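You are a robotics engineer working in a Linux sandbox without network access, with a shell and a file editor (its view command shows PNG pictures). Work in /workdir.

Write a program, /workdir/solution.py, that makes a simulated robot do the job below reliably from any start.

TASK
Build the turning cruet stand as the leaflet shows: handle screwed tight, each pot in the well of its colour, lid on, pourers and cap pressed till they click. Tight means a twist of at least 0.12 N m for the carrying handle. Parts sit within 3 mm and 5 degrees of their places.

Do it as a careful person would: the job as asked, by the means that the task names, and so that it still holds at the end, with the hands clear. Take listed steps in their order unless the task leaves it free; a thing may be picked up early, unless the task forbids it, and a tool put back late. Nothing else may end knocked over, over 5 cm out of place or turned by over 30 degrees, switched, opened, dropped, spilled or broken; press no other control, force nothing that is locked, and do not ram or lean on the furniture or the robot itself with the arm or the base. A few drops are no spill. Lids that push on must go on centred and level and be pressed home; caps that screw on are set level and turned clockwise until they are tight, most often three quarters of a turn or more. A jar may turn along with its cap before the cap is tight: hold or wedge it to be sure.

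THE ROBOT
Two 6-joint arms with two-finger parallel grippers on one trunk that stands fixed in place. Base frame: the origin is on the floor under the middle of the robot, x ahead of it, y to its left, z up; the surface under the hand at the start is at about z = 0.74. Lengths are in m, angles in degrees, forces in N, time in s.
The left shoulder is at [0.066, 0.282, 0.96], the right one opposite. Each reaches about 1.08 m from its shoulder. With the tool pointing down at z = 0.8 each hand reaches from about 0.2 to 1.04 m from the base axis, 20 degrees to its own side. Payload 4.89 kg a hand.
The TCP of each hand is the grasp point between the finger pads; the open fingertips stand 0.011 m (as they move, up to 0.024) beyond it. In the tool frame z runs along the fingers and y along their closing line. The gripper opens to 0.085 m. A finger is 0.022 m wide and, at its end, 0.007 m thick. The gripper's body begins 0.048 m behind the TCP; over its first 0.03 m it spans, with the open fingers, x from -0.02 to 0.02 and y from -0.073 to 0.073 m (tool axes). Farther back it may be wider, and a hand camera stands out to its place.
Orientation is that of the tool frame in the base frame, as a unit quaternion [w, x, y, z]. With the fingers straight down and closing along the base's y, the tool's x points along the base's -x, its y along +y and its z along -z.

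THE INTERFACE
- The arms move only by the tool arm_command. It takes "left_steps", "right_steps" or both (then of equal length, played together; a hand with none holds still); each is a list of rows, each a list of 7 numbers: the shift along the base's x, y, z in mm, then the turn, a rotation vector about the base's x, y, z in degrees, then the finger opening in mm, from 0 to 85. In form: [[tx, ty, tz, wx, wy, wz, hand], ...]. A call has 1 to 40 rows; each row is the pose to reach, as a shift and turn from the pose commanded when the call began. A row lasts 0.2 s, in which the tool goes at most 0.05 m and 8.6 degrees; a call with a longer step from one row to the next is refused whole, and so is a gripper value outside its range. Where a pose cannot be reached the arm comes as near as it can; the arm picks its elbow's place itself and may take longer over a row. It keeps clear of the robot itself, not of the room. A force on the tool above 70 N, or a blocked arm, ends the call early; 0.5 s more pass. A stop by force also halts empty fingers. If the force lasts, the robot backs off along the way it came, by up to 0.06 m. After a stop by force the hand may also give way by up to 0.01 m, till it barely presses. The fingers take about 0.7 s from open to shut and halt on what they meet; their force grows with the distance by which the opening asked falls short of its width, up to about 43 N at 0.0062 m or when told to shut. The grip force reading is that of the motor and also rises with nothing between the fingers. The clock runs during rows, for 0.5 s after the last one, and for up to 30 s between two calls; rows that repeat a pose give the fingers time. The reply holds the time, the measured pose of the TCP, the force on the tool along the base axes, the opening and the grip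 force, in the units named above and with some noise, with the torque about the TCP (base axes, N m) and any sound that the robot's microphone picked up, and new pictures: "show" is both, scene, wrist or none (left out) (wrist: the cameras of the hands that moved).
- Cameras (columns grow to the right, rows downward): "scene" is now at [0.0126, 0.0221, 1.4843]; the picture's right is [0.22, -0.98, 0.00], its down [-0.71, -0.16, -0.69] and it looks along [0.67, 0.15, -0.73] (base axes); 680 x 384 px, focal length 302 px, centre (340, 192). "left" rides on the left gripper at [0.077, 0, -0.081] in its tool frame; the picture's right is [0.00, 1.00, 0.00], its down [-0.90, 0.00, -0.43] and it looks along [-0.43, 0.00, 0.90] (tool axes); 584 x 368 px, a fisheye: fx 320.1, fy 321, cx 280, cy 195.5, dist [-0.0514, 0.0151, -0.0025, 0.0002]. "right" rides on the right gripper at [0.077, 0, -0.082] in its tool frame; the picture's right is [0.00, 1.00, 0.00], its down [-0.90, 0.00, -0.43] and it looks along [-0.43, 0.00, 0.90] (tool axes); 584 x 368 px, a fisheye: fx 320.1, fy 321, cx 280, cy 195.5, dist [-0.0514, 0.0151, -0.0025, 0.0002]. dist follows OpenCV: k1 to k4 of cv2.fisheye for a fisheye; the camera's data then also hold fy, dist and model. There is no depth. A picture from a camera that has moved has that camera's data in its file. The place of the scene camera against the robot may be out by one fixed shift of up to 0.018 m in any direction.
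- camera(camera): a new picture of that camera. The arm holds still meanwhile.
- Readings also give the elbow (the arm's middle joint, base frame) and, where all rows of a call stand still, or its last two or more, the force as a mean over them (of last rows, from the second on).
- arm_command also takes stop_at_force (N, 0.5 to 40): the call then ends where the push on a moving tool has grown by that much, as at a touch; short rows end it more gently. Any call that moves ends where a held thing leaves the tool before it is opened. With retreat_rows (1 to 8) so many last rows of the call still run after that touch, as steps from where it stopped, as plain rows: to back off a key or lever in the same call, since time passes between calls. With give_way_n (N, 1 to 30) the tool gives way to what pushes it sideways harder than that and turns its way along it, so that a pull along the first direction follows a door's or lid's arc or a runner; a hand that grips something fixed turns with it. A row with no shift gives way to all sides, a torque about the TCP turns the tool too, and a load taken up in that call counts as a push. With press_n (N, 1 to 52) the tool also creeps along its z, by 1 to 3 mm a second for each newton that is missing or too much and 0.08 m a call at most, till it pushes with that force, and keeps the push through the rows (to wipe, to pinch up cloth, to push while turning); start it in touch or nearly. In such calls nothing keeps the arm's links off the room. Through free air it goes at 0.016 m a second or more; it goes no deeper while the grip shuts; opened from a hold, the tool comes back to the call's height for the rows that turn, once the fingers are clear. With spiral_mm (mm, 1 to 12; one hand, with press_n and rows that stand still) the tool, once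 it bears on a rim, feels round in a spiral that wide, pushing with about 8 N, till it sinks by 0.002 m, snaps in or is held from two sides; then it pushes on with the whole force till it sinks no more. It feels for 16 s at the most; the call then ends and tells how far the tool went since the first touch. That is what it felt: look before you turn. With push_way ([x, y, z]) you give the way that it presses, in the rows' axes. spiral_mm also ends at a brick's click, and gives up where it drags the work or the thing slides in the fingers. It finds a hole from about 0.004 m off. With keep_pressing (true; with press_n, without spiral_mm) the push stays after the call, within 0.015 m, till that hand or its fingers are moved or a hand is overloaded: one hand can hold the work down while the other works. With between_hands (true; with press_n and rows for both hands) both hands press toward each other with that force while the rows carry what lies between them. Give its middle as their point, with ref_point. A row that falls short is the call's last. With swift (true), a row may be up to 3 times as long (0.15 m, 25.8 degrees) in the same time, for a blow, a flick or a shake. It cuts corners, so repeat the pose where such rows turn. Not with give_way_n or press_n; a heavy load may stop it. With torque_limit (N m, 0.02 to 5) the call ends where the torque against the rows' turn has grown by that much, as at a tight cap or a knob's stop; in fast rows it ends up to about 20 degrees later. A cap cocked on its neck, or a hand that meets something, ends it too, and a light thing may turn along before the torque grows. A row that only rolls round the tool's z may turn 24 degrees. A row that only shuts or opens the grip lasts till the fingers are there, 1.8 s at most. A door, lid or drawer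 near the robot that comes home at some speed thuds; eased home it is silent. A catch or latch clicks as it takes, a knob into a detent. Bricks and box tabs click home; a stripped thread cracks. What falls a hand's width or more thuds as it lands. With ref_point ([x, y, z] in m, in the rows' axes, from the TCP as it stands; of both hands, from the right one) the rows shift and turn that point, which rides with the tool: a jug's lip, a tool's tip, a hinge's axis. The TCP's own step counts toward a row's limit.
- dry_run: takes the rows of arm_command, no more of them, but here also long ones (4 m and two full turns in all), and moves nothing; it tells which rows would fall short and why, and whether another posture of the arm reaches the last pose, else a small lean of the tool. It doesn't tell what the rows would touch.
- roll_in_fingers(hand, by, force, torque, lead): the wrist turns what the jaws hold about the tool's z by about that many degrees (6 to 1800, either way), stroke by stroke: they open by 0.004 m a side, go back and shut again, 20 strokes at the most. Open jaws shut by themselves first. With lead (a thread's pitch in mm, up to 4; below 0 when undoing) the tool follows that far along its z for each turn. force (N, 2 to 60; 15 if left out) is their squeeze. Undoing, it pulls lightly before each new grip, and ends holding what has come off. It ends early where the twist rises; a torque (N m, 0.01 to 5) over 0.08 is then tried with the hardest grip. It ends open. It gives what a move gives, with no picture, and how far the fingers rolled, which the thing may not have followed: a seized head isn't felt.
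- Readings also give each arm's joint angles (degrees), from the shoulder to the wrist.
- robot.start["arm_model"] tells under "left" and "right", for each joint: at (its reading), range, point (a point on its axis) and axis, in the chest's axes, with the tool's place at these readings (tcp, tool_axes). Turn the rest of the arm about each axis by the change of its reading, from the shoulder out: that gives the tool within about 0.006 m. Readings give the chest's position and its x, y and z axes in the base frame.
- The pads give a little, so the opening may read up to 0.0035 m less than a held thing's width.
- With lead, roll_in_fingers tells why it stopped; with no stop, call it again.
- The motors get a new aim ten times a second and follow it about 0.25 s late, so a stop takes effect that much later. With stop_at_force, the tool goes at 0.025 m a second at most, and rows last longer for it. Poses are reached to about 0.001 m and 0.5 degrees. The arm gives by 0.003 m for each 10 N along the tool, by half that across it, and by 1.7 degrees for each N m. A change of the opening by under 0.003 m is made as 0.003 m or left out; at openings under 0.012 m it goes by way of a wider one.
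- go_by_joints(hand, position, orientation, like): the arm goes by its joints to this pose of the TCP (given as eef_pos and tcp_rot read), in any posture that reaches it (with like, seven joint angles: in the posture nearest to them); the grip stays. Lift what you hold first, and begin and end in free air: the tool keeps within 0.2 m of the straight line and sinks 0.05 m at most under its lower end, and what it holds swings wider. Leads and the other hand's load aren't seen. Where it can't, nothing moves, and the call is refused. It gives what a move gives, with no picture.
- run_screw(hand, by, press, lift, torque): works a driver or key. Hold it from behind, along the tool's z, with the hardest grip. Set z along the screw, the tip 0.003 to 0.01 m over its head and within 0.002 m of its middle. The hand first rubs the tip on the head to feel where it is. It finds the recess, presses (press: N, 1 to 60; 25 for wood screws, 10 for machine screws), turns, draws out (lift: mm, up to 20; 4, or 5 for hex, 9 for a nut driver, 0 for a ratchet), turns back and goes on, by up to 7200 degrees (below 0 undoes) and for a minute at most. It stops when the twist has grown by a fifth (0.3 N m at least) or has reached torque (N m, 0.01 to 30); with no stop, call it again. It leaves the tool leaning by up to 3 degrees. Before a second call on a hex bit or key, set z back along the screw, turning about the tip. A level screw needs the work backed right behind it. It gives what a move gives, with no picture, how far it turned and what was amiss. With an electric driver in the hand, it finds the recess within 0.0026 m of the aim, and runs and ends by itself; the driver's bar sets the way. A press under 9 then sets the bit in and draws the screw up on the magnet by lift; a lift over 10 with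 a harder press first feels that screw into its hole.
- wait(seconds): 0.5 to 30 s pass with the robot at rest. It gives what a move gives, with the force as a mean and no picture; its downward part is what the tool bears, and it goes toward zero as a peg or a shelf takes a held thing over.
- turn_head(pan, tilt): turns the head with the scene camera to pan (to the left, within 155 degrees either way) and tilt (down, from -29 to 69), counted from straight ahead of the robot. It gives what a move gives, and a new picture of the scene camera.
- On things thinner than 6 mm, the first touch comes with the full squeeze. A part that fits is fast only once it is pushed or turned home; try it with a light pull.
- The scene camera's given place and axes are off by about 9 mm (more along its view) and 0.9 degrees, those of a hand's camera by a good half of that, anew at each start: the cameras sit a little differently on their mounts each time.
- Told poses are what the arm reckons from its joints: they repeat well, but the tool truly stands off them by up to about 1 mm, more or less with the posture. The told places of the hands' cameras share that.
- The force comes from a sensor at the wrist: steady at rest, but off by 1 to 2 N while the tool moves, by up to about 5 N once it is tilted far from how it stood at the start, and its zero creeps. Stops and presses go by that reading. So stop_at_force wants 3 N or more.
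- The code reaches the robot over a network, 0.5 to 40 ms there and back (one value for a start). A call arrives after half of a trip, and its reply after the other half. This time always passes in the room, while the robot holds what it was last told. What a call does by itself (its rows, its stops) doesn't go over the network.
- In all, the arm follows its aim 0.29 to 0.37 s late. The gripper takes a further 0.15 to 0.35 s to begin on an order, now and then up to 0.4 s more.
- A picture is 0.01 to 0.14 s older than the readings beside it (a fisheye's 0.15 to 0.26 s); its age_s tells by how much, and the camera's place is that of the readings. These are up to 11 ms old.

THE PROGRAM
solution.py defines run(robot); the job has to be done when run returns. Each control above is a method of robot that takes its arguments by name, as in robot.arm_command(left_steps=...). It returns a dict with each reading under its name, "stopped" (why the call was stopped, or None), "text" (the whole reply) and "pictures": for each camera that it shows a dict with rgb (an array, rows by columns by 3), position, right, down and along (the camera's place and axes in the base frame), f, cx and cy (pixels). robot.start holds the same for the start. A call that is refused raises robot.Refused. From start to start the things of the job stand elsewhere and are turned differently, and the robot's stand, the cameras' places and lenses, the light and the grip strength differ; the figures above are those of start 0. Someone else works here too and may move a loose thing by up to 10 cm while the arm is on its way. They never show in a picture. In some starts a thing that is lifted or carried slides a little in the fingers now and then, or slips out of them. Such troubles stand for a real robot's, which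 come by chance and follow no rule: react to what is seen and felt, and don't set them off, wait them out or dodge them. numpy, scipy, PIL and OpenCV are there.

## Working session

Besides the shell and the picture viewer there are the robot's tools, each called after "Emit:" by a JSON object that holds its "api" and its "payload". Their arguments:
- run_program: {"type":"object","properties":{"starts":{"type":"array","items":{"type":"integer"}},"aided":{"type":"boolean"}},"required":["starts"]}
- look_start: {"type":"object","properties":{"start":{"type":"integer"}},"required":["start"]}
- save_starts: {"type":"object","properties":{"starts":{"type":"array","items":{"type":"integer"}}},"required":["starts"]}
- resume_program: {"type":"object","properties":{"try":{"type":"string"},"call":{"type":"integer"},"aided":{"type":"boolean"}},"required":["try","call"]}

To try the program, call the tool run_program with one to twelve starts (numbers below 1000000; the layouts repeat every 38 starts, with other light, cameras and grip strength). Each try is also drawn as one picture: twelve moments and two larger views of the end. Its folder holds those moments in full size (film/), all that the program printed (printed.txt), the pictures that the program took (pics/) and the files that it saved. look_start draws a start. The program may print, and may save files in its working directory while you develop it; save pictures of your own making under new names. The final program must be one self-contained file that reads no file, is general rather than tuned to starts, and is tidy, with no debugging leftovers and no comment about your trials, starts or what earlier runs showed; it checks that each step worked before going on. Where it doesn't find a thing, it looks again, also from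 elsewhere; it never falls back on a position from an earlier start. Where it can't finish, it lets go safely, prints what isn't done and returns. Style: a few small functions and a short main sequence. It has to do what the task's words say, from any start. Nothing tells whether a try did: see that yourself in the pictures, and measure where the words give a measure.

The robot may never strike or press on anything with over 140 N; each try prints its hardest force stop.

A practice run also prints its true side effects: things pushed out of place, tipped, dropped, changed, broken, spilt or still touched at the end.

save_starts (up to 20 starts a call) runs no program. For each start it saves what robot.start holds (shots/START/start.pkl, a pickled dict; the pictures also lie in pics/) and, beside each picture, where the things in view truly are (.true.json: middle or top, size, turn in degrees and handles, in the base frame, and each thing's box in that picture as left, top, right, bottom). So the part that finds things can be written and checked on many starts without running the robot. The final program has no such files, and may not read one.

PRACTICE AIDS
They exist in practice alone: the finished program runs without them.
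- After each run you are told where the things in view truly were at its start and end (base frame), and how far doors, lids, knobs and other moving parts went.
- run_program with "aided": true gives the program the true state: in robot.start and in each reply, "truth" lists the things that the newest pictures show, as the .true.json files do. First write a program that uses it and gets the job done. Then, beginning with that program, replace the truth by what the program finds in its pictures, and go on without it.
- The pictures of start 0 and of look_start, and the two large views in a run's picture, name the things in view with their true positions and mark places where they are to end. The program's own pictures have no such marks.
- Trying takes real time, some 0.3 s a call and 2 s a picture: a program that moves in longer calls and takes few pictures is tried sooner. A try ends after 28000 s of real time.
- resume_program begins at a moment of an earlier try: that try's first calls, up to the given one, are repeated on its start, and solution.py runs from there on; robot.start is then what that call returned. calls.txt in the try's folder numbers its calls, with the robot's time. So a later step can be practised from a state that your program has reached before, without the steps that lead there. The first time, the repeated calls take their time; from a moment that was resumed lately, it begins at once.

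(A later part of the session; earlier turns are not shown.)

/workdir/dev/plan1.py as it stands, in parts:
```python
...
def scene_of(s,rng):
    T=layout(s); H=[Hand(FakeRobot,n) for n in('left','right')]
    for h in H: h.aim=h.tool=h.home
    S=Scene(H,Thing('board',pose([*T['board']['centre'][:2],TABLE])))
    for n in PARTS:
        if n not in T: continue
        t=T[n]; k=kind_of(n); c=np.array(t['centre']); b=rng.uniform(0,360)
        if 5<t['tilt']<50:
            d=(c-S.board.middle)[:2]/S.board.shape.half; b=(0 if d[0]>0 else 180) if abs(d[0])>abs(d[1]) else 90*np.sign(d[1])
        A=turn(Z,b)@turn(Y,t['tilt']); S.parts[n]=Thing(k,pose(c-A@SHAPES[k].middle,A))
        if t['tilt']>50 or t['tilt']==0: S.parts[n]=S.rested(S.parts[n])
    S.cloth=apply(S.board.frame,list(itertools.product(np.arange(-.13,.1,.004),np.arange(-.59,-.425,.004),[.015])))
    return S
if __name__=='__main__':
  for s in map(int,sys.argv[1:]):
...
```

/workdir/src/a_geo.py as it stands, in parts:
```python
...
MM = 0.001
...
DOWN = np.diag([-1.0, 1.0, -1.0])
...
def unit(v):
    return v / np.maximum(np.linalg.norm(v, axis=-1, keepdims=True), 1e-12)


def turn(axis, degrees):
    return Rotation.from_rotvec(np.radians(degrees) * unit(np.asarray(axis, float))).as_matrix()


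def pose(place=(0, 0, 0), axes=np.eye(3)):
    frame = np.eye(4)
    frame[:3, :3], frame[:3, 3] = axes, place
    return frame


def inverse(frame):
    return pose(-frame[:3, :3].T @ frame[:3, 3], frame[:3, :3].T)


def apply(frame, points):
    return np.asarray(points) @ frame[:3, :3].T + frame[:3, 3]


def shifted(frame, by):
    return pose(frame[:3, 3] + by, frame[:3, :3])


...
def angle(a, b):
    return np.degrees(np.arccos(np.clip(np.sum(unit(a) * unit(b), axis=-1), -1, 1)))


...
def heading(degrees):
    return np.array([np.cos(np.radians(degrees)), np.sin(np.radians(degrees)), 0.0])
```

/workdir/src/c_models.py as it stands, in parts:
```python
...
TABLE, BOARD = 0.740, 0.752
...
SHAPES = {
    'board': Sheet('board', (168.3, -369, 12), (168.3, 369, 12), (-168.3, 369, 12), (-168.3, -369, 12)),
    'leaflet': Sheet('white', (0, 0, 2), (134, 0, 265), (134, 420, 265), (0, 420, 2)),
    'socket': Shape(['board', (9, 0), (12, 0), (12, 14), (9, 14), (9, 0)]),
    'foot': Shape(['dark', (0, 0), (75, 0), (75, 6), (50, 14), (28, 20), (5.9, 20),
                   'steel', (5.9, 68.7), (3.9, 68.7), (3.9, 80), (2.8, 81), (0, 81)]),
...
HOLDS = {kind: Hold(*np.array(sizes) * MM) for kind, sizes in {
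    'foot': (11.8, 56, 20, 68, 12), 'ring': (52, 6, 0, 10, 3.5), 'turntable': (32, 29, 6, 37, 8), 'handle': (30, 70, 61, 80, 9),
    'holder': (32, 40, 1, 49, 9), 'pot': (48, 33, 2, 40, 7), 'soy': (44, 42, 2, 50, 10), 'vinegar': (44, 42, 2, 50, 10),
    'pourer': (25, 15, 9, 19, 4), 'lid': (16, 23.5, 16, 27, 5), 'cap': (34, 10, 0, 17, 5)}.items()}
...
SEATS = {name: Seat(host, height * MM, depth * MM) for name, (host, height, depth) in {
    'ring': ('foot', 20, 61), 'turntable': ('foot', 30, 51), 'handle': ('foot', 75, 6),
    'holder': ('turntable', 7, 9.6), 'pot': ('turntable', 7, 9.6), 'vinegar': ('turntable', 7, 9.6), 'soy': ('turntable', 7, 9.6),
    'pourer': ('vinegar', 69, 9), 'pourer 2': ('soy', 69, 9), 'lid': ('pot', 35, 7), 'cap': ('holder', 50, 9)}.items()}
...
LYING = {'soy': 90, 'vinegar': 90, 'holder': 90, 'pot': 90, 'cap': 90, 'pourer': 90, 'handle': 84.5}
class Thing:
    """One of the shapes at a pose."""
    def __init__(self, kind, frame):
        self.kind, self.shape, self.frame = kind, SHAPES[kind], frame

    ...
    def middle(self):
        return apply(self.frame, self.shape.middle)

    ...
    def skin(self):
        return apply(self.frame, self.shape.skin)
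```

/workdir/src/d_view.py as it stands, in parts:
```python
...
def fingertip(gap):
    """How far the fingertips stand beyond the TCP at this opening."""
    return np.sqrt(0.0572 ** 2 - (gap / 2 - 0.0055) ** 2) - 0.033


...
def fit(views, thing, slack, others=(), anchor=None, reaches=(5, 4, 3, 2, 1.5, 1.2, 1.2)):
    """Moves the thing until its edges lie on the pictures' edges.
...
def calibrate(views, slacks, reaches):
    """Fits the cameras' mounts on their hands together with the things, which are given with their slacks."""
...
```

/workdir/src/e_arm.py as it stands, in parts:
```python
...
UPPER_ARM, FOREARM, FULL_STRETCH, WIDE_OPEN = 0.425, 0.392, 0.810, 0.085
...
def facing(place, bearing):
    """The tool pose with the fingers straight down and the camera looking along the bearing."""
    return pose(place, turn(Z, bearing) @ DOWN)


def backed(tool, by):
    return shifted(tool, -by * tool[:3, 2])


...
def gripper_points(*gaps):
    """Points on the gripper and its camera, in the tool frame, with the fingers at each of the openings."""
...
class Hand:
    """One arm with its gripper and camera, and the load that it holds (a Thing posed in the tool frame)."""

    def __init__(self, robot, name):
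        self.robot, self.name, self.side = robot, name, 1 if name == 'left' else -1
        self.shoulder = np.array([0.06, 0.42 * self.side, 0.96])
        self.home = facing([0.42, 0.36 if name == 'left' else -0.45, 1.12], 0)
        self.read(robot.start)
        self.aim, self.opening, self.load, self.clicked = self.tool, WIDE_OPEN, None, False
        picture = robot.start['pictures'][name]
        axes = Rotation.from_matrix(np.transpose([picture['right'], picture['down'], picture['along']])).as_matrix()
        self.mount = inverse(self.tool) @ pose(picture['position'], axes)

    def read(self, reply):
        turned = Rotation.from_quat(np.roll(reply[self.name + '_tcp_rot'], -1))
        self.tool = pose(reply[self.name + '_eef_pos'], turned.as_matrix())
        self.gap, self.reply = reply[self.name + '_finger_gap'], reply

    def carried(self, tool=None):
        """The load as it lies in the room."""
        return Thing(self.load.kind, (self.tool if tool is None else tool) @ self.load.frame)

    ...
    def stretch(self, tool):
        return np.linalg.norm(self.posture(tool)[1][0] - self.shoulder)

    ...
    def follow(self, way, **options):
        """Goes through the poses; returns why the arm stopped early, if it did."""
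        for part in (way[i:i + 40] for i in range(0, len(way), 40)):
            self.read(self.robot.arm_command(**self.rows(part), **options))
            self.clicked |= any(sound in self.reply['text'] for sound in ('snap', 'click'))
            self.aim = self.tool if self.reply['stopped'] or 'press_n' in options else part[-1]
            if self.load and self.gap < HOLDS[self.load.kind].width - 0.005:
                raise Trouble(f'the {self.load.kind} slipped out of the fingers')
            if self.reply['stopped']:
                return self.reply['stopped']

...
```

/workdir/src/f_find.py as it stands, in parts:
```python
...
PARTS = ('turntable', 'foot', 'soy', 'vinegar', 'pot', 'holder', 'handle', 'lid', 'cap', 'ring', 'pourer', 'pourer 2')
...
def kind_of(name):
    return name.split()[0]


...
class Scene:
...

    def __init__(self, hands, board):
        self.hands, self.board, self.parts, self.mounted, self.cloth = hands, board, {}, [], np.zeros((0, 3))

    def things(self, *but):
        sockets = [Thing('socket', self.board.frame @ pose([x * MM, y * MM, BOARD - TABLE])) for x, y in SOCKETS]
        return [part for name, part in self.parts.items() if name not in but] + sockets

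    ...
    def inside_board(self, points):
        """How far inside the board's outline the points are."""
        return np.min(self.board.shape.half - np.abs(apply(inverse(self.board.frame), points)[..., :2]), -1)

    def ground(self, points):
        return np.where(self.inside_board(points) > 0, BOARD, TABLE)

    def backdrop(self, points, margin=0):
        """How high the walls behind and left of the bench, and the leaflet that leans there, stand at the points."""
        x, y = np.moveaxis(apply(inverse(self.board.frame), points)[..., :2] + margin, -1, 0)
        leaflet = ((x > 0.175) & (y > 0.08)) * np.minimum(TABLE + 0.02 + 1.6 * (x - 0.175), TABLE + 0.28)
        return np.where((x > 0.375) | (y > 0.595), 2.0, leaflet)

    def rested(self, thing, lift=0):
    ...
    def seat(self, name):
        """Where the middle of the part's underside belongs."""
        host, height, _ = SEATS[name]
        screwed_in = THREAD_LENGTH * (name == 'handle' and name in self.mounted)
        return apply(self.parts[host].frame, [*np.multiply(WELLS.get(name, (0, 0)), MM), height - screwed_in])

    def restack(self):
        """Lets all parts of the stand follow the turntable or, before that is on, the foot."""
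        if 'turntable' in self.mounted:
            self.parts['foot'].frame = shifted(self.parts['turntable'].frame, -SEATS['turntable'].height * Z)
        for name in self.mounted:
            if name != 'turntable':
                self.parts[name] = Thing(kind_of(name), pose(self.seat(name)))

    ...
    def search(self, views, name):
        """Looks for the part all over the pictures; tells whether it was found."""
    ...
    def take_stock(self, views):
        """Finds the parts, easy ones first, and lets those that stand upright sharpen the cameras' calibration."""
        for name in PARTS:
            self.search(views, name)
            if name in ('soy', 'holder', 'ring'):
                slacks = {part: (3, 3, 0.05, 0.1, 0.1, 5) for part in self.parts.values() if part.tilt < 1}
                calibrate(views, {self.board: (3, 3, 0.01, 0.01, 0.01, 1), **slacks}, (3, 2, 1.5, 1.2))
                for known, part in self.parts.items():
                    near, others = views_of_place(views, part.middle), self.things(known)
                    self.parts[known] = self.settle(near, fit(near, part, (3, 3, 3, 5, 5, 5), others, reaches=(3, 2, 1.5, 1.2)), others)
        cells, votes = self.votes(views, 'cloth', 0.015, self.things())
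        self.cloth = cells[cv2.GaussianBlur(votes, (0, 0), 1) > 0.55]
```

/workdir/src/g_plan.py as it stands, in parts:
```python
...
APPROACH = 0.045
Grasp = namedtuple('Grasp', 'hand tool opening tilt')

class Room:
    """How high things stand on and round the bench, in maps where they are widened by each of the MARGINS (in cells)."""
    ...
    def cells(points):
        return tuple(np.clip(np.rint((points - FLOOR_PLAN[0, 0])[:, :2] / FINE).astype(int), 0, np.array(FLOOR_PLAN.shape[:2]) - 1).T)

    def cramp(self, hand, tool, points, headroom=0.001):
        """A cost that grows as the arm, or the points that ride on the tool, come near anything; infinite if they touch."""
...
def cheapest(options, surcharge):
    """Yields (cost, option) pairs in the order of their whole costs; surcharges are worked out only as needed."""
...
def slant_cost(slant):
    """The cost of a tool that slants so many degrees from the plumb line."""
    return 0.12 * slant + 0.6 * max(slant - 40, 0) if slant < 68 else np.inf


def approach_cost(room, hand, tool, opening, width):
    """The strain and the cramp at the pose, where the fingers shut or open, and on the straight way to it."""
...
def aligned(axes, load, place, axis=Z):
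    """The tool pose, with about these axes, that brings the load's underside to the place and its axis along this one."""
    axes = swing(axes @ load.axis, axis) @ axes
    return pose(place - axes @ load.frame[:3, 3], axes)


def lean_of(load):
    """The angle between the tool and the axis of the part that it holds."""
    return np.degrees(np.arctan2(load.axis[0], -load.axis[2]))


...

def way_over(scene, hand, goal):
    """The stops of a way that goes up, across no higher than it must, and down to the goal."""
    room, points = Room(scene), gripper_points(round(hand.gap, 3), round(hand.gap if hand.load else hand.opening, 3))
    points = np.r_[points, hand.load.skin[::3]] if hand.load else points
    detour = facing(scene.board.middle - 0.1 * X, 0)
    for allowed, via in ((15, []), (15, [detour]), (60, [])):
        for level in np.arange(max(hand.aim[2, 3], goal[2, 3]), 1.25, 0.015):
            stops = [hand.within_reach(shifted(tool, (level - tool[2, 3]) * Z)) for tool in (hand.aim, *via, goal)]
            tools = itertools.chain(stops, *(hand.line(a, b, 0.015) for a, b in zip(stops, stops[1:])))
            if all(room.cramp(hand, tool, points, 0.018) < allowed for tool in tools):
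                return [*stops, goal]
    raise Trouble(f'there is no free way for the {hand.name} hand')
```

```bash
cd /workdir && python - <<'E'
s=open('src/c_models.py').read()
s=s.replace("(134, 0, 265), (134, 420, 265)","(138, 0, 265), (138, 420, 265)")
open('src/c_models.py','w').write(s)

s=open('src/f_find.py').read()
s=s.replace('''    def __init__(self, hands, board):
        self.hands, self.board, self.parts, self.mounted, self.cloth = hands, board, {}, [], np.zeros((0, 3))
''','''    def __init__(self, hands, board):
        self.hands, self.board, self.parts, self.mounted, self.cloth = hands, board, {}, [], np.zeros((0, 3))
        self.leaflet = Thing('leaflet', pose(apply(board.frame, [0.19, 0.1, 0])))
''')
s=s.replace('''        """How high the walls behind and left of the bench, and the leaflet that leans there, stand at the points."""
        x, y = np.moveaxis(apply(inverse(self.board.frame), points)[..., :2] + margin, -1, 0)
        leaflet = ((x > 0.175) & (y > 0.08)) * np.minimum(TABLE + 0.02 + 1.6 * (x - 0.175), TABLE + 0.28)
        return np.where((x > 0.375) | (y > 0.595), 2.0, leaflet)
''','''        """How high the leaflet, and the walls behind it and to its left, stand at the points."""
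        x, y = np.moveaxis(apply(inverse(self.leaflet.frame), points)[..., :2] + margin, -1, 0)
        leaflet = ((x > -0.002) & (y > -0.001)) * (TABLE + np.minimum(0.012 + 1.95 * x, 0.275))
        return np.where((x > 0.197) | (y > 0.505), 2.0, leaflet)
''')
s=s.replace('''        for name in PARTS:
            self.search(views, name)
            if name in''','''        calibrate(views, {self.board: (20, 20, 0.01, 0.01, 0.01, 3)}, (16, 14, 12, 9, 6, 5, 3, 2, 1.5))
        self.leaflet.frame = pose(apply(self.board.frame, [0.19, 0.1, 0]))
        fit(views, self.leaflet, (20, 20, 0.01, 0.01, 0.01, 0.5), reaches=(24, 18, 12, 9, 6, 5, 3, 2, 1.5))
        for name in PARTS:
            self.search(views, name)
            if name in''')
s=s.replace("self.cloth = cells[cv2.GaussianBlur(votes, (0, 0), 1) > 0.55]","self.cloth = cells[cv2.erode(np.uint8(cv2.GaussianBlur(votes, (0, 0), 1) > 0.55), np.ones((3, 3))) > 0]")
open('src/f_find.py','w').write(s)

s=open('src/e_arm.py').read()
s=s.replace("self.aim, self.opening, self.load, self.clicked = self.tool, WIDE_OPEN, None, False","self.aim, self.opening, self.load, self.width, self.clicked = self.tool, WIDE_OPEN, None, 0, False")
s=s.replace("if self.load and self.gap < HOLDS[self.load.kind].width - 0.005:","if self.load and self.gap < self.width - 0.006:")
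s=s.replace('''and the load that it holds (a Thing posed in the tool frame)."""''','''and the load that it holds (a Thing posed in the tool frame) by a width."""''')
open('src/e_arm.py','w').write(s)

s=open('src/g_plan.py').read()
s=s.replace("Grasp = namedtuple('Grasp', 'hand tool opening tilt')","Grasp = namedtuple('Grasp', 'hand tool opening width tilt')")
a=s.index("def lean_of"); b=s.index("def way_over")
s=s[:a]+'''def bearing_of(direction):
    return np.degrees(np.arctan2(direction[1], direction[0]))


@lru_cache
def grips(kind):
    """The ways to hold a part, as (cost, angle between the tool and the part's axis, width, tool pose in the part's frame)."""
    shape, hold, found = SHAPES[kind], HOLDS[kind], []
    tip, wall = fingertip(hold.width), np.outer(np.linspace(hold.low, hold.high, 40), Z)
    for lean, depth, aside in itertools.product(range(-170, 181, 10), (1, 0.55, 0), (0, -0.005, 0.005)):
        axes = turn(Y, lean) @ DOWN
        tool = pose(hold.height * Z + axes @ [aside, 0, depth * hold.bite - tip], axes)
        x, _, z = apply(inverse(tool), wall).T
        contact = np.mean((np.abs(x) < 0.01) & (z < tip - MM)) * (hold.high - hold.low)
        x, y, z = apply(inverse(tool), shape.skin).T
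        in_the_way = (np.abs(x) < 0.012) & ((z < -0.045) | (np.abs(y) > hold.width / 2 + MM) & (z < tip + MM))
        if contact > 0.004 and not in_the_way.any() and (lean or not aside):
            found.append((12 * (1 - depth) + 8 * bool(aside) + 2000 * max(0.009 - contact, 0), abs(lean), hold.width, tool))
    if kind in ('holder', 'pourer'):
        for axes, aside in itertools.product((turn(X, 90), turn(X, -90)), (0, -0.004, 0.004)):
            end_to_end = pose(shape.middle + axes @ [aside, 0, 0.005 - fingertip(shape.height)], axes)
            found.append((25 + 6 * bool(aside), 90, shape.height, end_to_end))
    return found


def fitters(scene, place=None):
    """The hands that reach all of the stand, or would if it stood at this place; one of them has to bring the turntable."""
    place = scene.parts['foot'].middle if place is None else place
    hands = [hand for hand in scene.hands
             if hand.stretch(facing([*(place[:2] + 0.06 * unit((place - hand.shoulder)[:2])), 0.93], 0)) < FULL_STRETCH - 0.005]
    turntable = facing(scene.parts['turntable'].middle + 0.07 * Z, 0)
    return hands if any(hand.stretch(turntable) < FULL_STRETCH - 0.005 for hand in hands) else []


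def free_spots(scene, name, near, lying):
    """Places well apart from each other where the part can be put down and taken up again, as (cost, place)."""
    shape = SHAPES[kind_of(name)]
    size = shape.bound if lying else shape.radius
    spots = apply(scene.board.frame, list(itertools.product(np.arange(-0.32, 0.16, 0.02), np.arange(-0.34, 0.35, 0.02), [0])))
    inside = scene.inside_board(spots)
    spots[:, 2] = scene.ground(spots)
    clutter = np.concatenate([thing.skin for thing in scene.things(name)] + [scene.cloth])
    free = cKDTree(clutter[:, :2]).query(spots[:, :2])[0] - size
    costs = 400 * np.maximum(0.07 - free, 0) + 20 * np.linalg.norm(spots - near, axis=1) + 30 * (inside < 0)
    usable = (free > 0.015) & (np.abs(inside) > size + 0.008) & (scene.backdrop(spots, size + 0.06) == 0) & (spots[:, 0] > 0.42)
    if name != 'foot':
        usable &= np.linalg.norm((spots - scene.parts['foot'].middle)[:, :2], axis=1) > 0.17
    found = []
    for i in sorted(np.flatnonzero(usable), key=lambda i: costs[i]):
        if len(found) < 16 and all(np.linalg.norm(spots[i] - place) > 0.05 for _, place in found):
            if any(hand.stretch(facing(spots[i] + 0.12 * Z, 0)) < 0.785 for hand in fitters(scene, spots[i] if name == 'foot' else None)):
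                found.append((costs[i], spots[i]))
    return found


def placings(scene, room, hand, load, width, tilt, spots):
    """Yields ways to put the load down at this tilt, best first, as (cost, tool pose).

    A lying load must be left so that a hand can take it with the slant that it needs to stand it up.
    """
    options = []
    for bearing in range(0, 360, 30):
        axes = turn(Z, bearing) @ DOWN
        axis = turn(Z, bearing_of(axes @ load.axis)) @ turn(Y, tilt) @ Z
        tool = aligned(axes, load, np.zeros(3), axis)
        lying = Thing(load.kind, tool @ load.frame)
        tool = shifted(tool, -np.r_[lying.middle[:2], lying.skin[:, 2].min()])
        options += [(cost, shifted(tool, spot)) for cost, spot in spots]

    def surcharge(tool):
        cost, left = approach_cost(room, hand, tool, width + 0.016, width), Thing(load.kind, tool @ load.frame)
        if tilt and cost < np.inf:
            again = backed(pose(left.middle, turn(Z, bearing_of(left.axis)) @ turn(Y, 45) @ DOWN), 0.025)
            cost += min(approach_cost(room, taker, again, 0.06, 0.04) for taker in scene.hands)
        return cost

    return cheapest(options, surcharge)


def grasps(scene, name, to_seat):
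    """Yields grasps, best first: ones that bring the part straight to its seat (their tilt is None) if that's wanted,
    else ones with which it can be put down at a better place, standing or lying."""
    part, room, options, best_placing = scene.parts[name], Room(scene, name), [], {}
    tilts = (0, LYING[part.kind]) if part.kind in LYING else (0,)
    spots = {tilt: free_spots(scene, name, part.middle, bool(tilt)) for tilt in tilts}
    axes, direct = turn(Z, bearing_of(part.axis)) @ turn(Y, part.tilt), fitters(scene) * to_seat
    spins = [pose(part.frame[:3, 3], axes @ turn(Z, spin)) for spin in range(0, 360, 15)]
    for (grip_cost, lean, width, grip), frame, hand in itertools.product(grips(part.kind), spins, scene.hands):
        tool = frame @ grip
        slant, crooked, camera_below = np.degrees(np.arccos(np.clip(-tool[2, 2], -1, 1))), abs(tool[2, 1]), max(-tool[2, 0], 0)
        if slant < 68 and crooked < 0.6:
            cost = grip_cost + slant_cost(slant) + 50 * crooked + 12 * camera_below
            aims = [(tilt, slant_cost(abs(lean - tilt)) + (110 if tilt else 40)) for tilt in tilts]
            aims += [(None, 0)] * (lean == 0 and hand in direct)
            options += [(cost + aim_cost + extra, (Grasp(hand, tool, width + spare, width, tilt), grip))
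                        for tilt, aim_cost in aims for spare, extra in ((0.016, 0), (0.008, 12))]

    def surcharge(option):
        (hand, tool, opening, width, tilt), grip = option
        cost, key = approach_cost(room, hand, tool, opening, width), (hand, tilt, grip.tobytes())
        if tilt is None or cost == np.inf:
            return cost
        if key not in best_placing:
            load = Thing(part.kind, inverse(grip))
            best_placing[key] = next(placings(scene, room, hand, load, width, tilt, spots[tilt]), [np.inf])[0]
        return cost + best_placing[key]

    return (grasp for _, (grasp, _) in cheapest(options, surcharge))


def seatings(scene, hand, name):
    """Yields tool poses that hold the load on its seat, best first; on the turntable, the camera rides outside."""
    room, place = Room(scene, SEATS[name].host), scene.seat(name)
    inward, options = (scene.parts['foot'].middle - place) * [1, 1, 0], []
    for bearing in range(0, 360, 15):
        askew = angle(heading(bearing), inward) * (np.linalg.norm(inward) > 0.02)
        options.append((0.3 * askew, aligned(turn(Z, bearing) @ DOWN, hand.load, place)))
    return (tool for _, tool in cheapest(options, lambda tool: approach_cost(room, hand, tool, hand.width + 0.012, hand.width)))


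'''+s[b:]
open('src/g_plan.py','w').write(s)

s=open('dev/plan1.py').read()
a=s.index("if __name__")
s=s[:a].replace("    for n in PARTS:","    S.leaflet.frame=pose(np.array(T['leaflet']['centre'])*[1,1,0]+[-.0965,-.21,TABLE] if 'leaflet' in T else S.board.frame[:3,3]+([.2025,.089,0] if s==8 else [.1775,.09,0]))\n    for n in PARTS:").replace("        if 5<t['tilt']<50:","        if (s,n)==(8,'holder'): b=0\n        if 5<t['tilt']<50:").replace("-.425","-.435")
s+='''def step(S,n,to_seat):
    g=next(grasps(S,n,to_seat),None)
    if g is None: return ' NOGRASP',None
    h=g.hand; h.load=Thing(kind_of(n),inverse(g.tool)@S.parts[n].frame); h.width=g.width; near=S.parts[n].middle; txt=''
    room=Room(S,n); cr=room.cramp(h,g.tool,gripper_points(g.opening,g.width))
    if g.tilt is not None or cr>6: txt+=f" {h.name[0].upper()}{angle(g.tool[:3,2],-Z):.0f}/{angle(h.load.axis,-Z):.0f}"+'E'*int(g.width!=HOLDS[kind_of(n)].width)+(f'c{cr}' if cr>6 else '')+{None:'',0:'^'}.get(g.tilt,'_')
    if g.tilt is None:
        old=S.parts.pop(n) if n!='turntable' else None; t=next(seatings(S,h,n),None)
        if t is None: txt+=' NOSEAT'; S.parts[n]=Thing(kind_of(n),pose(S.seat(n)))
        else: S.parts[n]=h.carried(t)
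        S.mounted.append(n); S.restack(); h.load=None; return txt,True
    c,t=next(placings(S,room,h,h.load,g.width,g.tilt,free_spots(S,n,near,bool(g.tilt)))); S.parts[n]=h.carried(t); h.load=None
    return txt+'T'*int(S.inside_board(S.parts[n].middle)<0),False
if __name__=='__main__':
  for s in map(int,sys.argv[1:]):
    rng=np.random.default_rng(s); S=scene_of(s,rng); o=[]; t0=time.time()
    if S.parts['foot'].tilt>2 or not fitters(S): o.append('foot'+step(S,'foot',False)[0])
    for n in list(SEATS)[2:]:
        if n in S.parts and np.linalg.norm((S.parts[n].middle-S.parts['foot'].middle)[:2])<.14: o.append('('+n+step(S,n,False)[0]+')')
    for n in SEATS:
        if n not in S.parts: continue
        txt=''
        for k in range(5):
            t,done=step(S,n,True); txt+=t
            if done is None:
                nb=min((m for m in S.parts if m not in (n,'foot',*S.mounted)),key=lambda m:np.linalg.norm(S.parts[m].middle-S.parts[n].middle),default=None)
                if nb: txt+='['+nb+step(S,nb,False)[0]+']'
            if done: break
        else: txt+=' LOOP'
        if txt.count(' ')>1 or 'c' in txt or 'T' in txt or 'N' in txt: o.append(n+txt)
    print(s,f'{time.time()-t0:.0f}s',' | '.join(o),flush=True)
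'''
open('dev/plan1.py','w').write(s)
E
cd dev; cat > plans.sh <<'E'
export OMP_NUM_THREADS=1; (python plan1.py $(seq 0 18) > /tmp/o1 2>&1 & python plan1.py $(seq 19 37) > /tmp/o2 2>&1; wait); cat /tmp/o1 /tmp/o2 | sed 's/pourer 2/p2/g; s/pourer/p1/g; s/handle/hd/g; s/vinegar/vin/g; s/holder/hol/g; s/ | /|/g'
E
bash plans.sh
```

```text
0 40s vin L10/100_ L40/50^|p1 L42/50c15^|p2 R40/50c15^
1 23s vin L20/110_ L50/40^
2 26s (hol L0/0^)|(p2 L42/50^)|(cap L0/0^)
3 36s cap R50/130_ L50/40^
4 27s (hol L0/0^)|soy R20/110_ L40/50^
5 22s (lid L0/0^)
6 28s (vin L10/10^)|(p1 L40/50c30^)|p2 R0/90_ R40/50^
7 14s (vin L0/0^)|hd L44/40c15^
8 19s hol L15/90Ec15_ L40/50^
9 27s p2 R42/50c30^
10 34s p2 R0/90_ R40/50^|cap R40/140_ R50/40^
11 34s (p2 R40/50c15^)|(cap L0/0^)
12 53s vin R20/110_ L50/40^|soy R20/110_ L40/50^|p1 R0/90_ R40/50^|p2 R25/110c30_ L50/40^
13 21s p2 R40/50c15^
14 22s (vin R0/0^)
15 28s foot L0/0^|(cap L0/0^)|p2 NOGRASP[lid R0/0^] NOGRASP[lid R0/0^] NOGRASP[lid R0/0^] NOGRASP[lid R0/0^] NOGRASP[lid R0/0^] LOOP
16 34s foot L2/10^|hd L28/60c15^|p1 R1/120_ R40/50^|p2 R25/70c60_ R40/50^
17 22s p1 L30/60c15^|cap R40/140_ R50/40^
18 51s vin R20/110_ R40/50^|p1 L15/90_ L40/50^
19 23s (soy L0/0^)|(p2 L30/60^)|(lid R0/0^)|vin L10/100_ L50/40^
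20 21s 
21 27s hol R20/110_ R40/50^
22 51s (pot L10/10^)|(cap L0/0^)|p2 L0/90_ R40/50^
23 22s (p1 L40/50c30^)
24 21s (hol L0/0^)|(soy L0/0^)|(p2 L40/50^)|cap L0/0c30
25 15s (hol L0/0^)|(p1 R40/50^)
26 19s (soy L0/0^)|hd L34/50c15^
27 16s 
28 25s hol NOGRASP[vin L0/0^] L40/50^|p2 R40/50c15^
29 18s (hol R0/0^)|(p1 R40/50^)
30 72s (cap L0/0^)|p1 R0/90_ R40/50^|p2 L42/50c15^
31 35s hol R20/110_ R40/50^|p2 R0/90_ R40/50^
32 25s (p1 L42/50^)|p2 R15/90_ R40/50^
33 46s (hol R0/0^)|(p2 L0/90_)|(lid R0/0^)|p1 R15/90c15_ R50/40^
34 27s (hol L0/0^)|(p1 L40/50^)|cap R40/140_ R50/40^
35 30s (p1 L0/90_)
36 17s 
37 32s foot L0/0^T
```

```bash
cd /workdir; ls; ls src dev runs | head -120; wc -l src/*.py
```

```text
dev
pics
runs
shots
solution.py
src
start0
tab.py
tab2.py
dev:
arm0.py
cal.pkl
cal1.py
cal2.py
col1.py
det.sh
det1.py
det2.py
det3.py
det4.py
dets.sh
geom1.py
hand1.py
kin.py
lay.py
lg.py
lib0.py
logwrap.py
m1.py
m2.py
m3.py
m4.py
m5.py
m6.py
mk.sh
mont.py
mount0.pkl
plan1.py
plan2.py
plans.sh
s1.py
s2.py
s3.py
shapeopt.py
vis.py

runs:
002_start1
004_start0
005_start0
006_start0
007_start0
008_start0
009_start0
010_start0
011_start0
012_start38
012_start40
012_start41
013_start39
013_start40
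013_start41
013_start44
013_start46
013_start47
013_start48
013_start50
013_start51
013_start53
013_start54
013_start55
014_start0

src:
a_geo.py
b_shape.py
c_models.py
d_view.py
e_arm.py
f_find.py
g_plan.py
   67 src/a_geo.py
  117 src/b_shape.py
   78 src/c_models.py
  208 src/d_view.py
  161 src/e_arm.py
  216 src/f_find.py
  205 src/g_plan.py
 1052 total
```

```bash
cd /workdir; cat src/a_geo.py src/b_shape.py src/c_models.py
```

```text
import heapq
import itertools
from collections import namedtuple
from functools import cached_property, lru_cache

import cv2
import numpy as np
from scipy.spatial import cKDTree
from scipy.spatial.transform import Rotation

MM = 0.001
X, Y, Z = np.eye(3)
DOWN = np.diag([-1.0, 1.0, -1.0])


# ---------------------------------------------------------------- poses (4 x 4 matrices)

def unit(v):
    return v / np.maximum(np.linalg.norm(v, axis=-1, keepdims=True), 1e-12)


def turn(axis, degrees):
    return Rotation.from_rotvec(np.radians(degrees) * unit(np.asarray(axis, float))).as_matrix()


def pose(place=(0, 0, 0), axes=np.eye(3)):
    frame = np.eye(4)
    frame[:3, :3], frame[:3, 3] = axes, place
    return frame


def inverse(frame):
    return pose(-frame[:3, :3].T @ frame[:3, 3], frame[:3, :3].T)


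def apply(frame, points):
    return np.asarray(points) @ frame[:3, :3].T + frame[:3, 3]


def shifted(frame, by):
    return pose(frame[:3, 3] + by, frame[:3, :3])


def nudge(step):
    """The small move that shifts by step[:3] and turns by the rotation vector step[3:]."""
    return pose(step[:3], Rotation.from_rotvec(step[3:]).as_matrix())


def angle(a, b):
    return np.degrees(np.arccos(np.clip(np.sum(unit(a) * unit(b), axis=-1), -1, 1)))


def turned_between(a, b):
    return np.degrees(np.arccos(np.clip((np.sum(a[:3, :3] * b[:3, :3]) - 1) / 2, -1, 1)))


def swing(a, b):
    """The least rotation that takes direction a to direction b."""
    axis = np.cross(a, b)
    if np.linalg.norm(axis) < 1e-9:
        axis = np.cross(a, X if abs(a[0]) < 0.9 else Y)
    return turn(axis, angle(a, b))


def heading(degrees):
    return np.array([np.cos(np.radians(degrees)), np.sin(np.radians(degrees)), 0.0])


# ---------------------------------------------------------------- the parts' shapes

class Shape:
    """A turned solid, given by its outline in mm, and any further ones on it, each as ((x, y) of its axis, outline).

    An outline runs from the bottom round the outside to the top, as (radius, height) corners;
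    a word among them sets the colour of the faces that follow.
    """

    def __init__(self, body, *extras):
        faces, colours, corners = [], [], []
        for axis, outline in (((0, 0), body), *extras):
            last, first = None, len(faces)
            for item in outline:
                if isinstance(item, str):
                    colour = item
                    continue
                if last is not None:
                    faces.append([*axis, *last, *item])
                    colours.append(colour)
                last = item
            corners += [(i, i + 1) for i in range(first, len(faces) - 1)]
        faces, self.colours = np.array(faces, float) * MM, np.array(colours)
        self.axis, self.start, self.run = faces[:, :2], faces[:, 2:4], faces[:, 4:] - faces[:, 2:4]
        self.length = np.linalg.norm(self.run, axis=1)
        self.normal = unit(self.run[:, ::-1] * [1, -1])
        self.radius, self.height = faces[:, [2, 4]].max(), faces[:, [3, 5]].max()
        self.middle = np.array([0, 0, self.height / 2])
        self.bound = np.hypot(self.radius, self.height / 2)
        self.rims = self.sample_rims(corners)
        self.skin, self.skin_normal, self.skin_colour = self.sample_skin()
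        self.colour = max(colours, key=list(self.skin_colour).count)
        self.heart = self.skin[self.skin_colour == self.colour, 2].mean() * Z

    def on_face(self, face, along, bearing):
        """Points and normals of the given faces."""
        r, z = (self.start[face] + along[:, None] * self.run[face]).T
        out = np.stack([np.cos(bearing), np.sin(bearing)], 1)
        return (np.c_[self.axis[face] + r[:, None] * out, z],
                np.c_[self.normal[face, :1] * out, self.normal[face, 1]])

    def sample_rims(self, corners):
        rows = []
        for a, b in corners:
            count = int(np.clip(self.start[b, 0] * 2 * np.pi / (2 * MM), 16, 72))
            bend = self.run[a, 0] * self.run[b, 1] - self.run[a, 1] * self.run[b, 0]
            sharp = self.normal[a] @ self.normal[b] < 0.6 or self.colours[a] != self.colours[b]
            rows += [(a, b, 2 * np.pi * k / count, bend > 0, sharp) for k in range(count)]
        a, b, bearing, convex, sharp = (np.array(column) for column in zip(*rows))
        points, before = self.on_face(a, np.ones(len(a)), bearing)
        after = self.on_face(b, np.zeros(len(b)), bearing)[1]
        tangent = np.c_[-np.sin(bearing), np.cos(bearing), 0 * bearing]
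        return points, tangent, before, after, convex, sharp, a, b

    def sample_skin(self):
        area = 2 * np.pi * (self.start[:, 0] + self.run[:, 0] / 2) * self.length
        spacing = max(2.5 * MM, np.sqrt(area.sum() / 700))
        counts = np.ceil(area / spacing ** 2).astype(int) + 3
        face = np.repeat(np.arange(len(area)), counts)
        along = np.concatenate([(np.arange(n) + 0.5) / n for n in counts])
        return (*self.on_face(face, along, 2.39996 * np.arange(len(face))), self.colours[face])

    def hit(self, eye, rays):
        """For each ray from the eye: at what multiple of its length it meets the solid."""
        slope = rays[:, :2] / np.where(np.abs(rays[:, 2:]) < 1e-7, 1e-7, rays[:, 2:])
        rise = self.start[:, 1] - eye[2]
        ax, ay = (eye[i] - self.axis[:, i] + slope[:, i, None] * rise for i in (0, 1))
        bx, by = (slope[:, i, None] * self.run[:, 1] for i in (0, 1))
        a = bx * bx + by * by - self.run[:, 0] ** 2
        b = ax * bx + ay * by - self.start[:, 0] * self.run[:, 0]
        c = ax * ax + ay * ay - self.start[:, 0] ** 2
        best = np.full(a.shape, np.inf)
        with np.errstate(all='ignore'):
            root = np.sqrt(b * b - a * c)
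            for along in ((-b - root) / a, (-b + root) / a):
                far = (rise + along * self.run[:, 1]) / rays[:, 2:]
                best = np.where((along >= 0) & (along <= 1) & (far > 0) & (far < best), far, best)
        return best.min(1)

    def contour(self, eye):
        """The edges that the eye sees: their points, tangents, outward normals and colours, and which are outlines."""
        points, tangent, before, after, convex, sharp, a, b = self.rims
        sees_a, sees_b = (np.sum(n * (eye - points), 1) > 0 for n in (before, after))
        outline = convex & (sees_a != sees_b)
        use = outline | (sharp & sees_a & sees_b)
        rims = (points[use], tangent[use], unit(before + after)[use], self.colours[np.where(sees_a, a, b)[use]], outline[use])

        offset = eye[:2] - self.axis
        with np.errstate(all='ignore'):
            lean = self.normal[:, 1] * (eye[2] - self.start[:, 1]) / self.normal[:, 0]
            spread = np.arccos((self.start[:, 0] - lean) / np.linalg.norm(offset, axis=1))
        counts = np.where(np.isfinite(spread) & (self.normal[:, 0] > 0), np.ceil(self.length / (2 * MM)), 0).astype(int)
        face = np.tile(np.repeat(np.arange(len(counts)), counts), 2)
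        along = np.tile(np.concatenate([(np.arange(n) + 0.5) / max(n, 1) for n in counts]), 2)
        bearing = np.arctan2(offset[face, 1], offset[face, 0]) + np.repeat([1, -1], len(face) // 2) * spread[face]
        points, normal = self.on_face(face, along, bearing)
        tangent = unit(self.on_face(face, along + 1, bearing)[0] - points)
        sides = (points, tangent, normal, self.colours[face], np.ones(len(face), bool))

        edges = [np.concatenate(pair) for pair in zip(rims, sides)]
        seen = self.hit(eye, edges[0] + 0.3 * MM * edges[2] - eye) > 1
        return [column[seen] for column in edges]


class Sheet:
    """A flat face of one colour, given by its corners in mm, anticlockwise as seen from its front."""

    def __init__(self, colour, *corners):
        self.colour, self.corners = colour, np.array(corners + corners[:1]) * MM
        self.middle, self.half = self.corners[1:].mean(0), np.ptp(self.corners, axis=0)[:2] / 2

    def contour(self, eye):
        points = np.concatenate([np.linspace(a, b, 62)[1:-1] for a, b in zip(self.corners, self.corners[1:])])
        tangent = np.repeat(unit(np.diff(self.corners, axis=0)), 60, axis=0)
        normal = np.cross(tangent, np.cross(tangent[0], tangent[60]))
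        return points, tangent, normal, np.full(len(points), self.colour), np.ones(len(points), bool)


def cup(colour, radius):
    return [colour, (0, 5), (radius + 2.5, 5), (radius + 2.5, 16.6), (radius, 16.6), (radius, 7), (0, 7)]


def cruet(colour):
    return Shape([colour, (0, 0), (20, 0), (22, 2), (22, 50), (20.1, 55.4), (17, 60.6), (11.5, 65), (11.5, 74), (12.8, 76.3),
                  (12.8, 78), (9, 78), (9, 60), (0, 60)])


TABLE, BOARD = 0.740, 0.752
WELLS = {'pot': (39.6, 39.6), 'holder': (-39.6, 39.6), 'soy': (-39.6, -39.6), 'vinegar': (39.6, -39.6)}
SOCKETS = ((-90, 140), (-70, -160), (-70, -210))
SHAPES = {
    'board': Sheet('board', (168.3, -369, 12), (168.3, 369, 12), (-168.3, 369, 12), (-168.3, -369, 12)),
    'leaflet': Sheet('white', (0, 0, 2), (138, 0, 265), (138, 420, 265), (0, 420, 2)),
    'socket': Shape(['board', (9, 0), (12, 0), (12, 14), (9, 14), (9, 0)]),
    'foot': Shape(['dark', (0, 0), (75, 0), (75, 6), (50, 14), (28, 20), (5.9, 20),
                   'steel', (5.9, 68.7), (3.9, 68.7), (3.9, 80), (2.8, 81), (0, 81)]),
    'ring': Shape(['steel', (7.6, 0), (26, 0), (26, 10), (7.6, 10), (7.6, 0)]),
    'turntable': Shape(['bamboo', (7.5, 0), (86, 0), (86, 5.5), (16, 5.5), (16, 37.6), (14.2, 39.5), (7.5, 39.5), (7.5, 0)],
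                       (WELLS['pot'], cup('red', 25.5)), (WELLS['holder'], cup('green', 17.5)),
                       (WELLS['soy'], cup('brown', 23.5)), (WELLS['vinegar'], cup('white', 23.5))),
    'handle': Shape(['steel', (0, 0), (8.6, 0), (8.6, 14), (6.3, 16), (6.3, 58), 'brown', (12, 58), (15, 61.4), (15, 80),
                     (11.2, 84), (0, 84)]),
    'holder': Shape(['green', (0, 0), (15, 0), (16, 1), (16, 49.6), (13.2, 49.6), (13.2, 59), (12, 59),
                     'bamboo', (12, 57.4), (0, 57.4)]),
    'pot': Shape(['red', (0, 0), (22, 0), (24, 2), (24, 40.6), (23, 42), (21, 42), (21, 25), (0, 25)]),
    'soy': cruet('brown'),
    'vinegar': cruet('white'),
    'pourer': Shape(['steel', (0, 0), (6.2, 0), (7.5, 2), (7.5, 8.8), (12.5, 8.8), (12.5, 18.8), (3.9, 21.6), (2.8, 36), (0, 36)]),
    'lid': Shape(['red', (0, 0), (17, 0), (19.5, 7.7), (24, 7.7), (24, 9.3), (8, 16.2), (8, 26.7), (4.7, 30), (0, 30)]),
    'cap': Shape(['green', (0, 16), (14.5, 16), (14.5, 0), (17, 0), (17, 16.6), (15, 19), (2, 19), 'dark', (0, 19)]),
}

# Where the fingers take a part: its width there, the heights of the grip and of the two ends of the straight wall,
# and how far at most the fingertips pass the grip's middle.
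Hold = namedtuple('Hold', 'width height low high bite')
HOLDS = {kind: Hold(*np.array(sizes) * MM) for kind, sizes in {
    'foot': (11.8, 56, 20, 68, 12), 'ring': (52, 6, 0, 10, 3.5), 'turntable': (32, 29, 6, 37, 8), 'handle': (30, 70, 61, 80, 9),
    'holder': (32, 40, 1, 49, 9), 'pot': (48, 33, 2, 40, 7), 'soy': (44, 42, 2, 50, 10), 'vinegar': (44, 42, 2, 50, 10),
    'pourer': (25, 15, 9, 19, 4), 'lid': (16, 23.5, 16, 27, 5), 'cap': (34, 10, 0, 17, 5)}.items()}

# In the leaflet's order: what each part goes on, how high above that one's underside it ends up,
# and how far above its seat it first meets it.
Seat = namedtuple('Seat', 'host height depth')
SEATS = {name: Seat(host, height * MM, depth * MM) for name, (host, height, depth) in {
    'ring': ('foot', 20, 61), 'turntable': ('foot', 30, 51), 'handle': ('foot', 75, 6),
    'holder': ('turntable', 7, 9.6), 'pot': ('turntable', 7, 9.6), 'vinegar': ('turntable', 7, 9.6), 'soy': ('turntable', 7, 9.6),
    'pourer': ('vinegar', 69, 9), 'pourer 2': ('soy', 69, 9), 'lid': ('pot', 35, 7), 'cap': ('holder', 50, 9)}.items()}
THREAD_LENGTH, THREAD_PITCH = 0.005, 1.25

# The tilt at which a part can lie on its side.
LYING = {'soy': 90, 'vinegar': 90, 'holder': 90, 'pot': 90, 'cap': 90, 'pourer': 90, 'handle': 84.5}


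class Thing:
    """One of the shapes at a pose."""

    def __init__(self, kind, frame):
        self.kind, self.shape, self.frame = kind, SHAPES[kind], frame

    @property
    def middle(self):
        return apply(self.frame, self.shape.middle)

    @property
    def axis(self):
        return self.frame[:3, 2]

    @property
    def tilt(self):
        return angle(self.axis, Z)

    @property
    def skin(self):
        return apply(self.frame, self.shape.skin)
```

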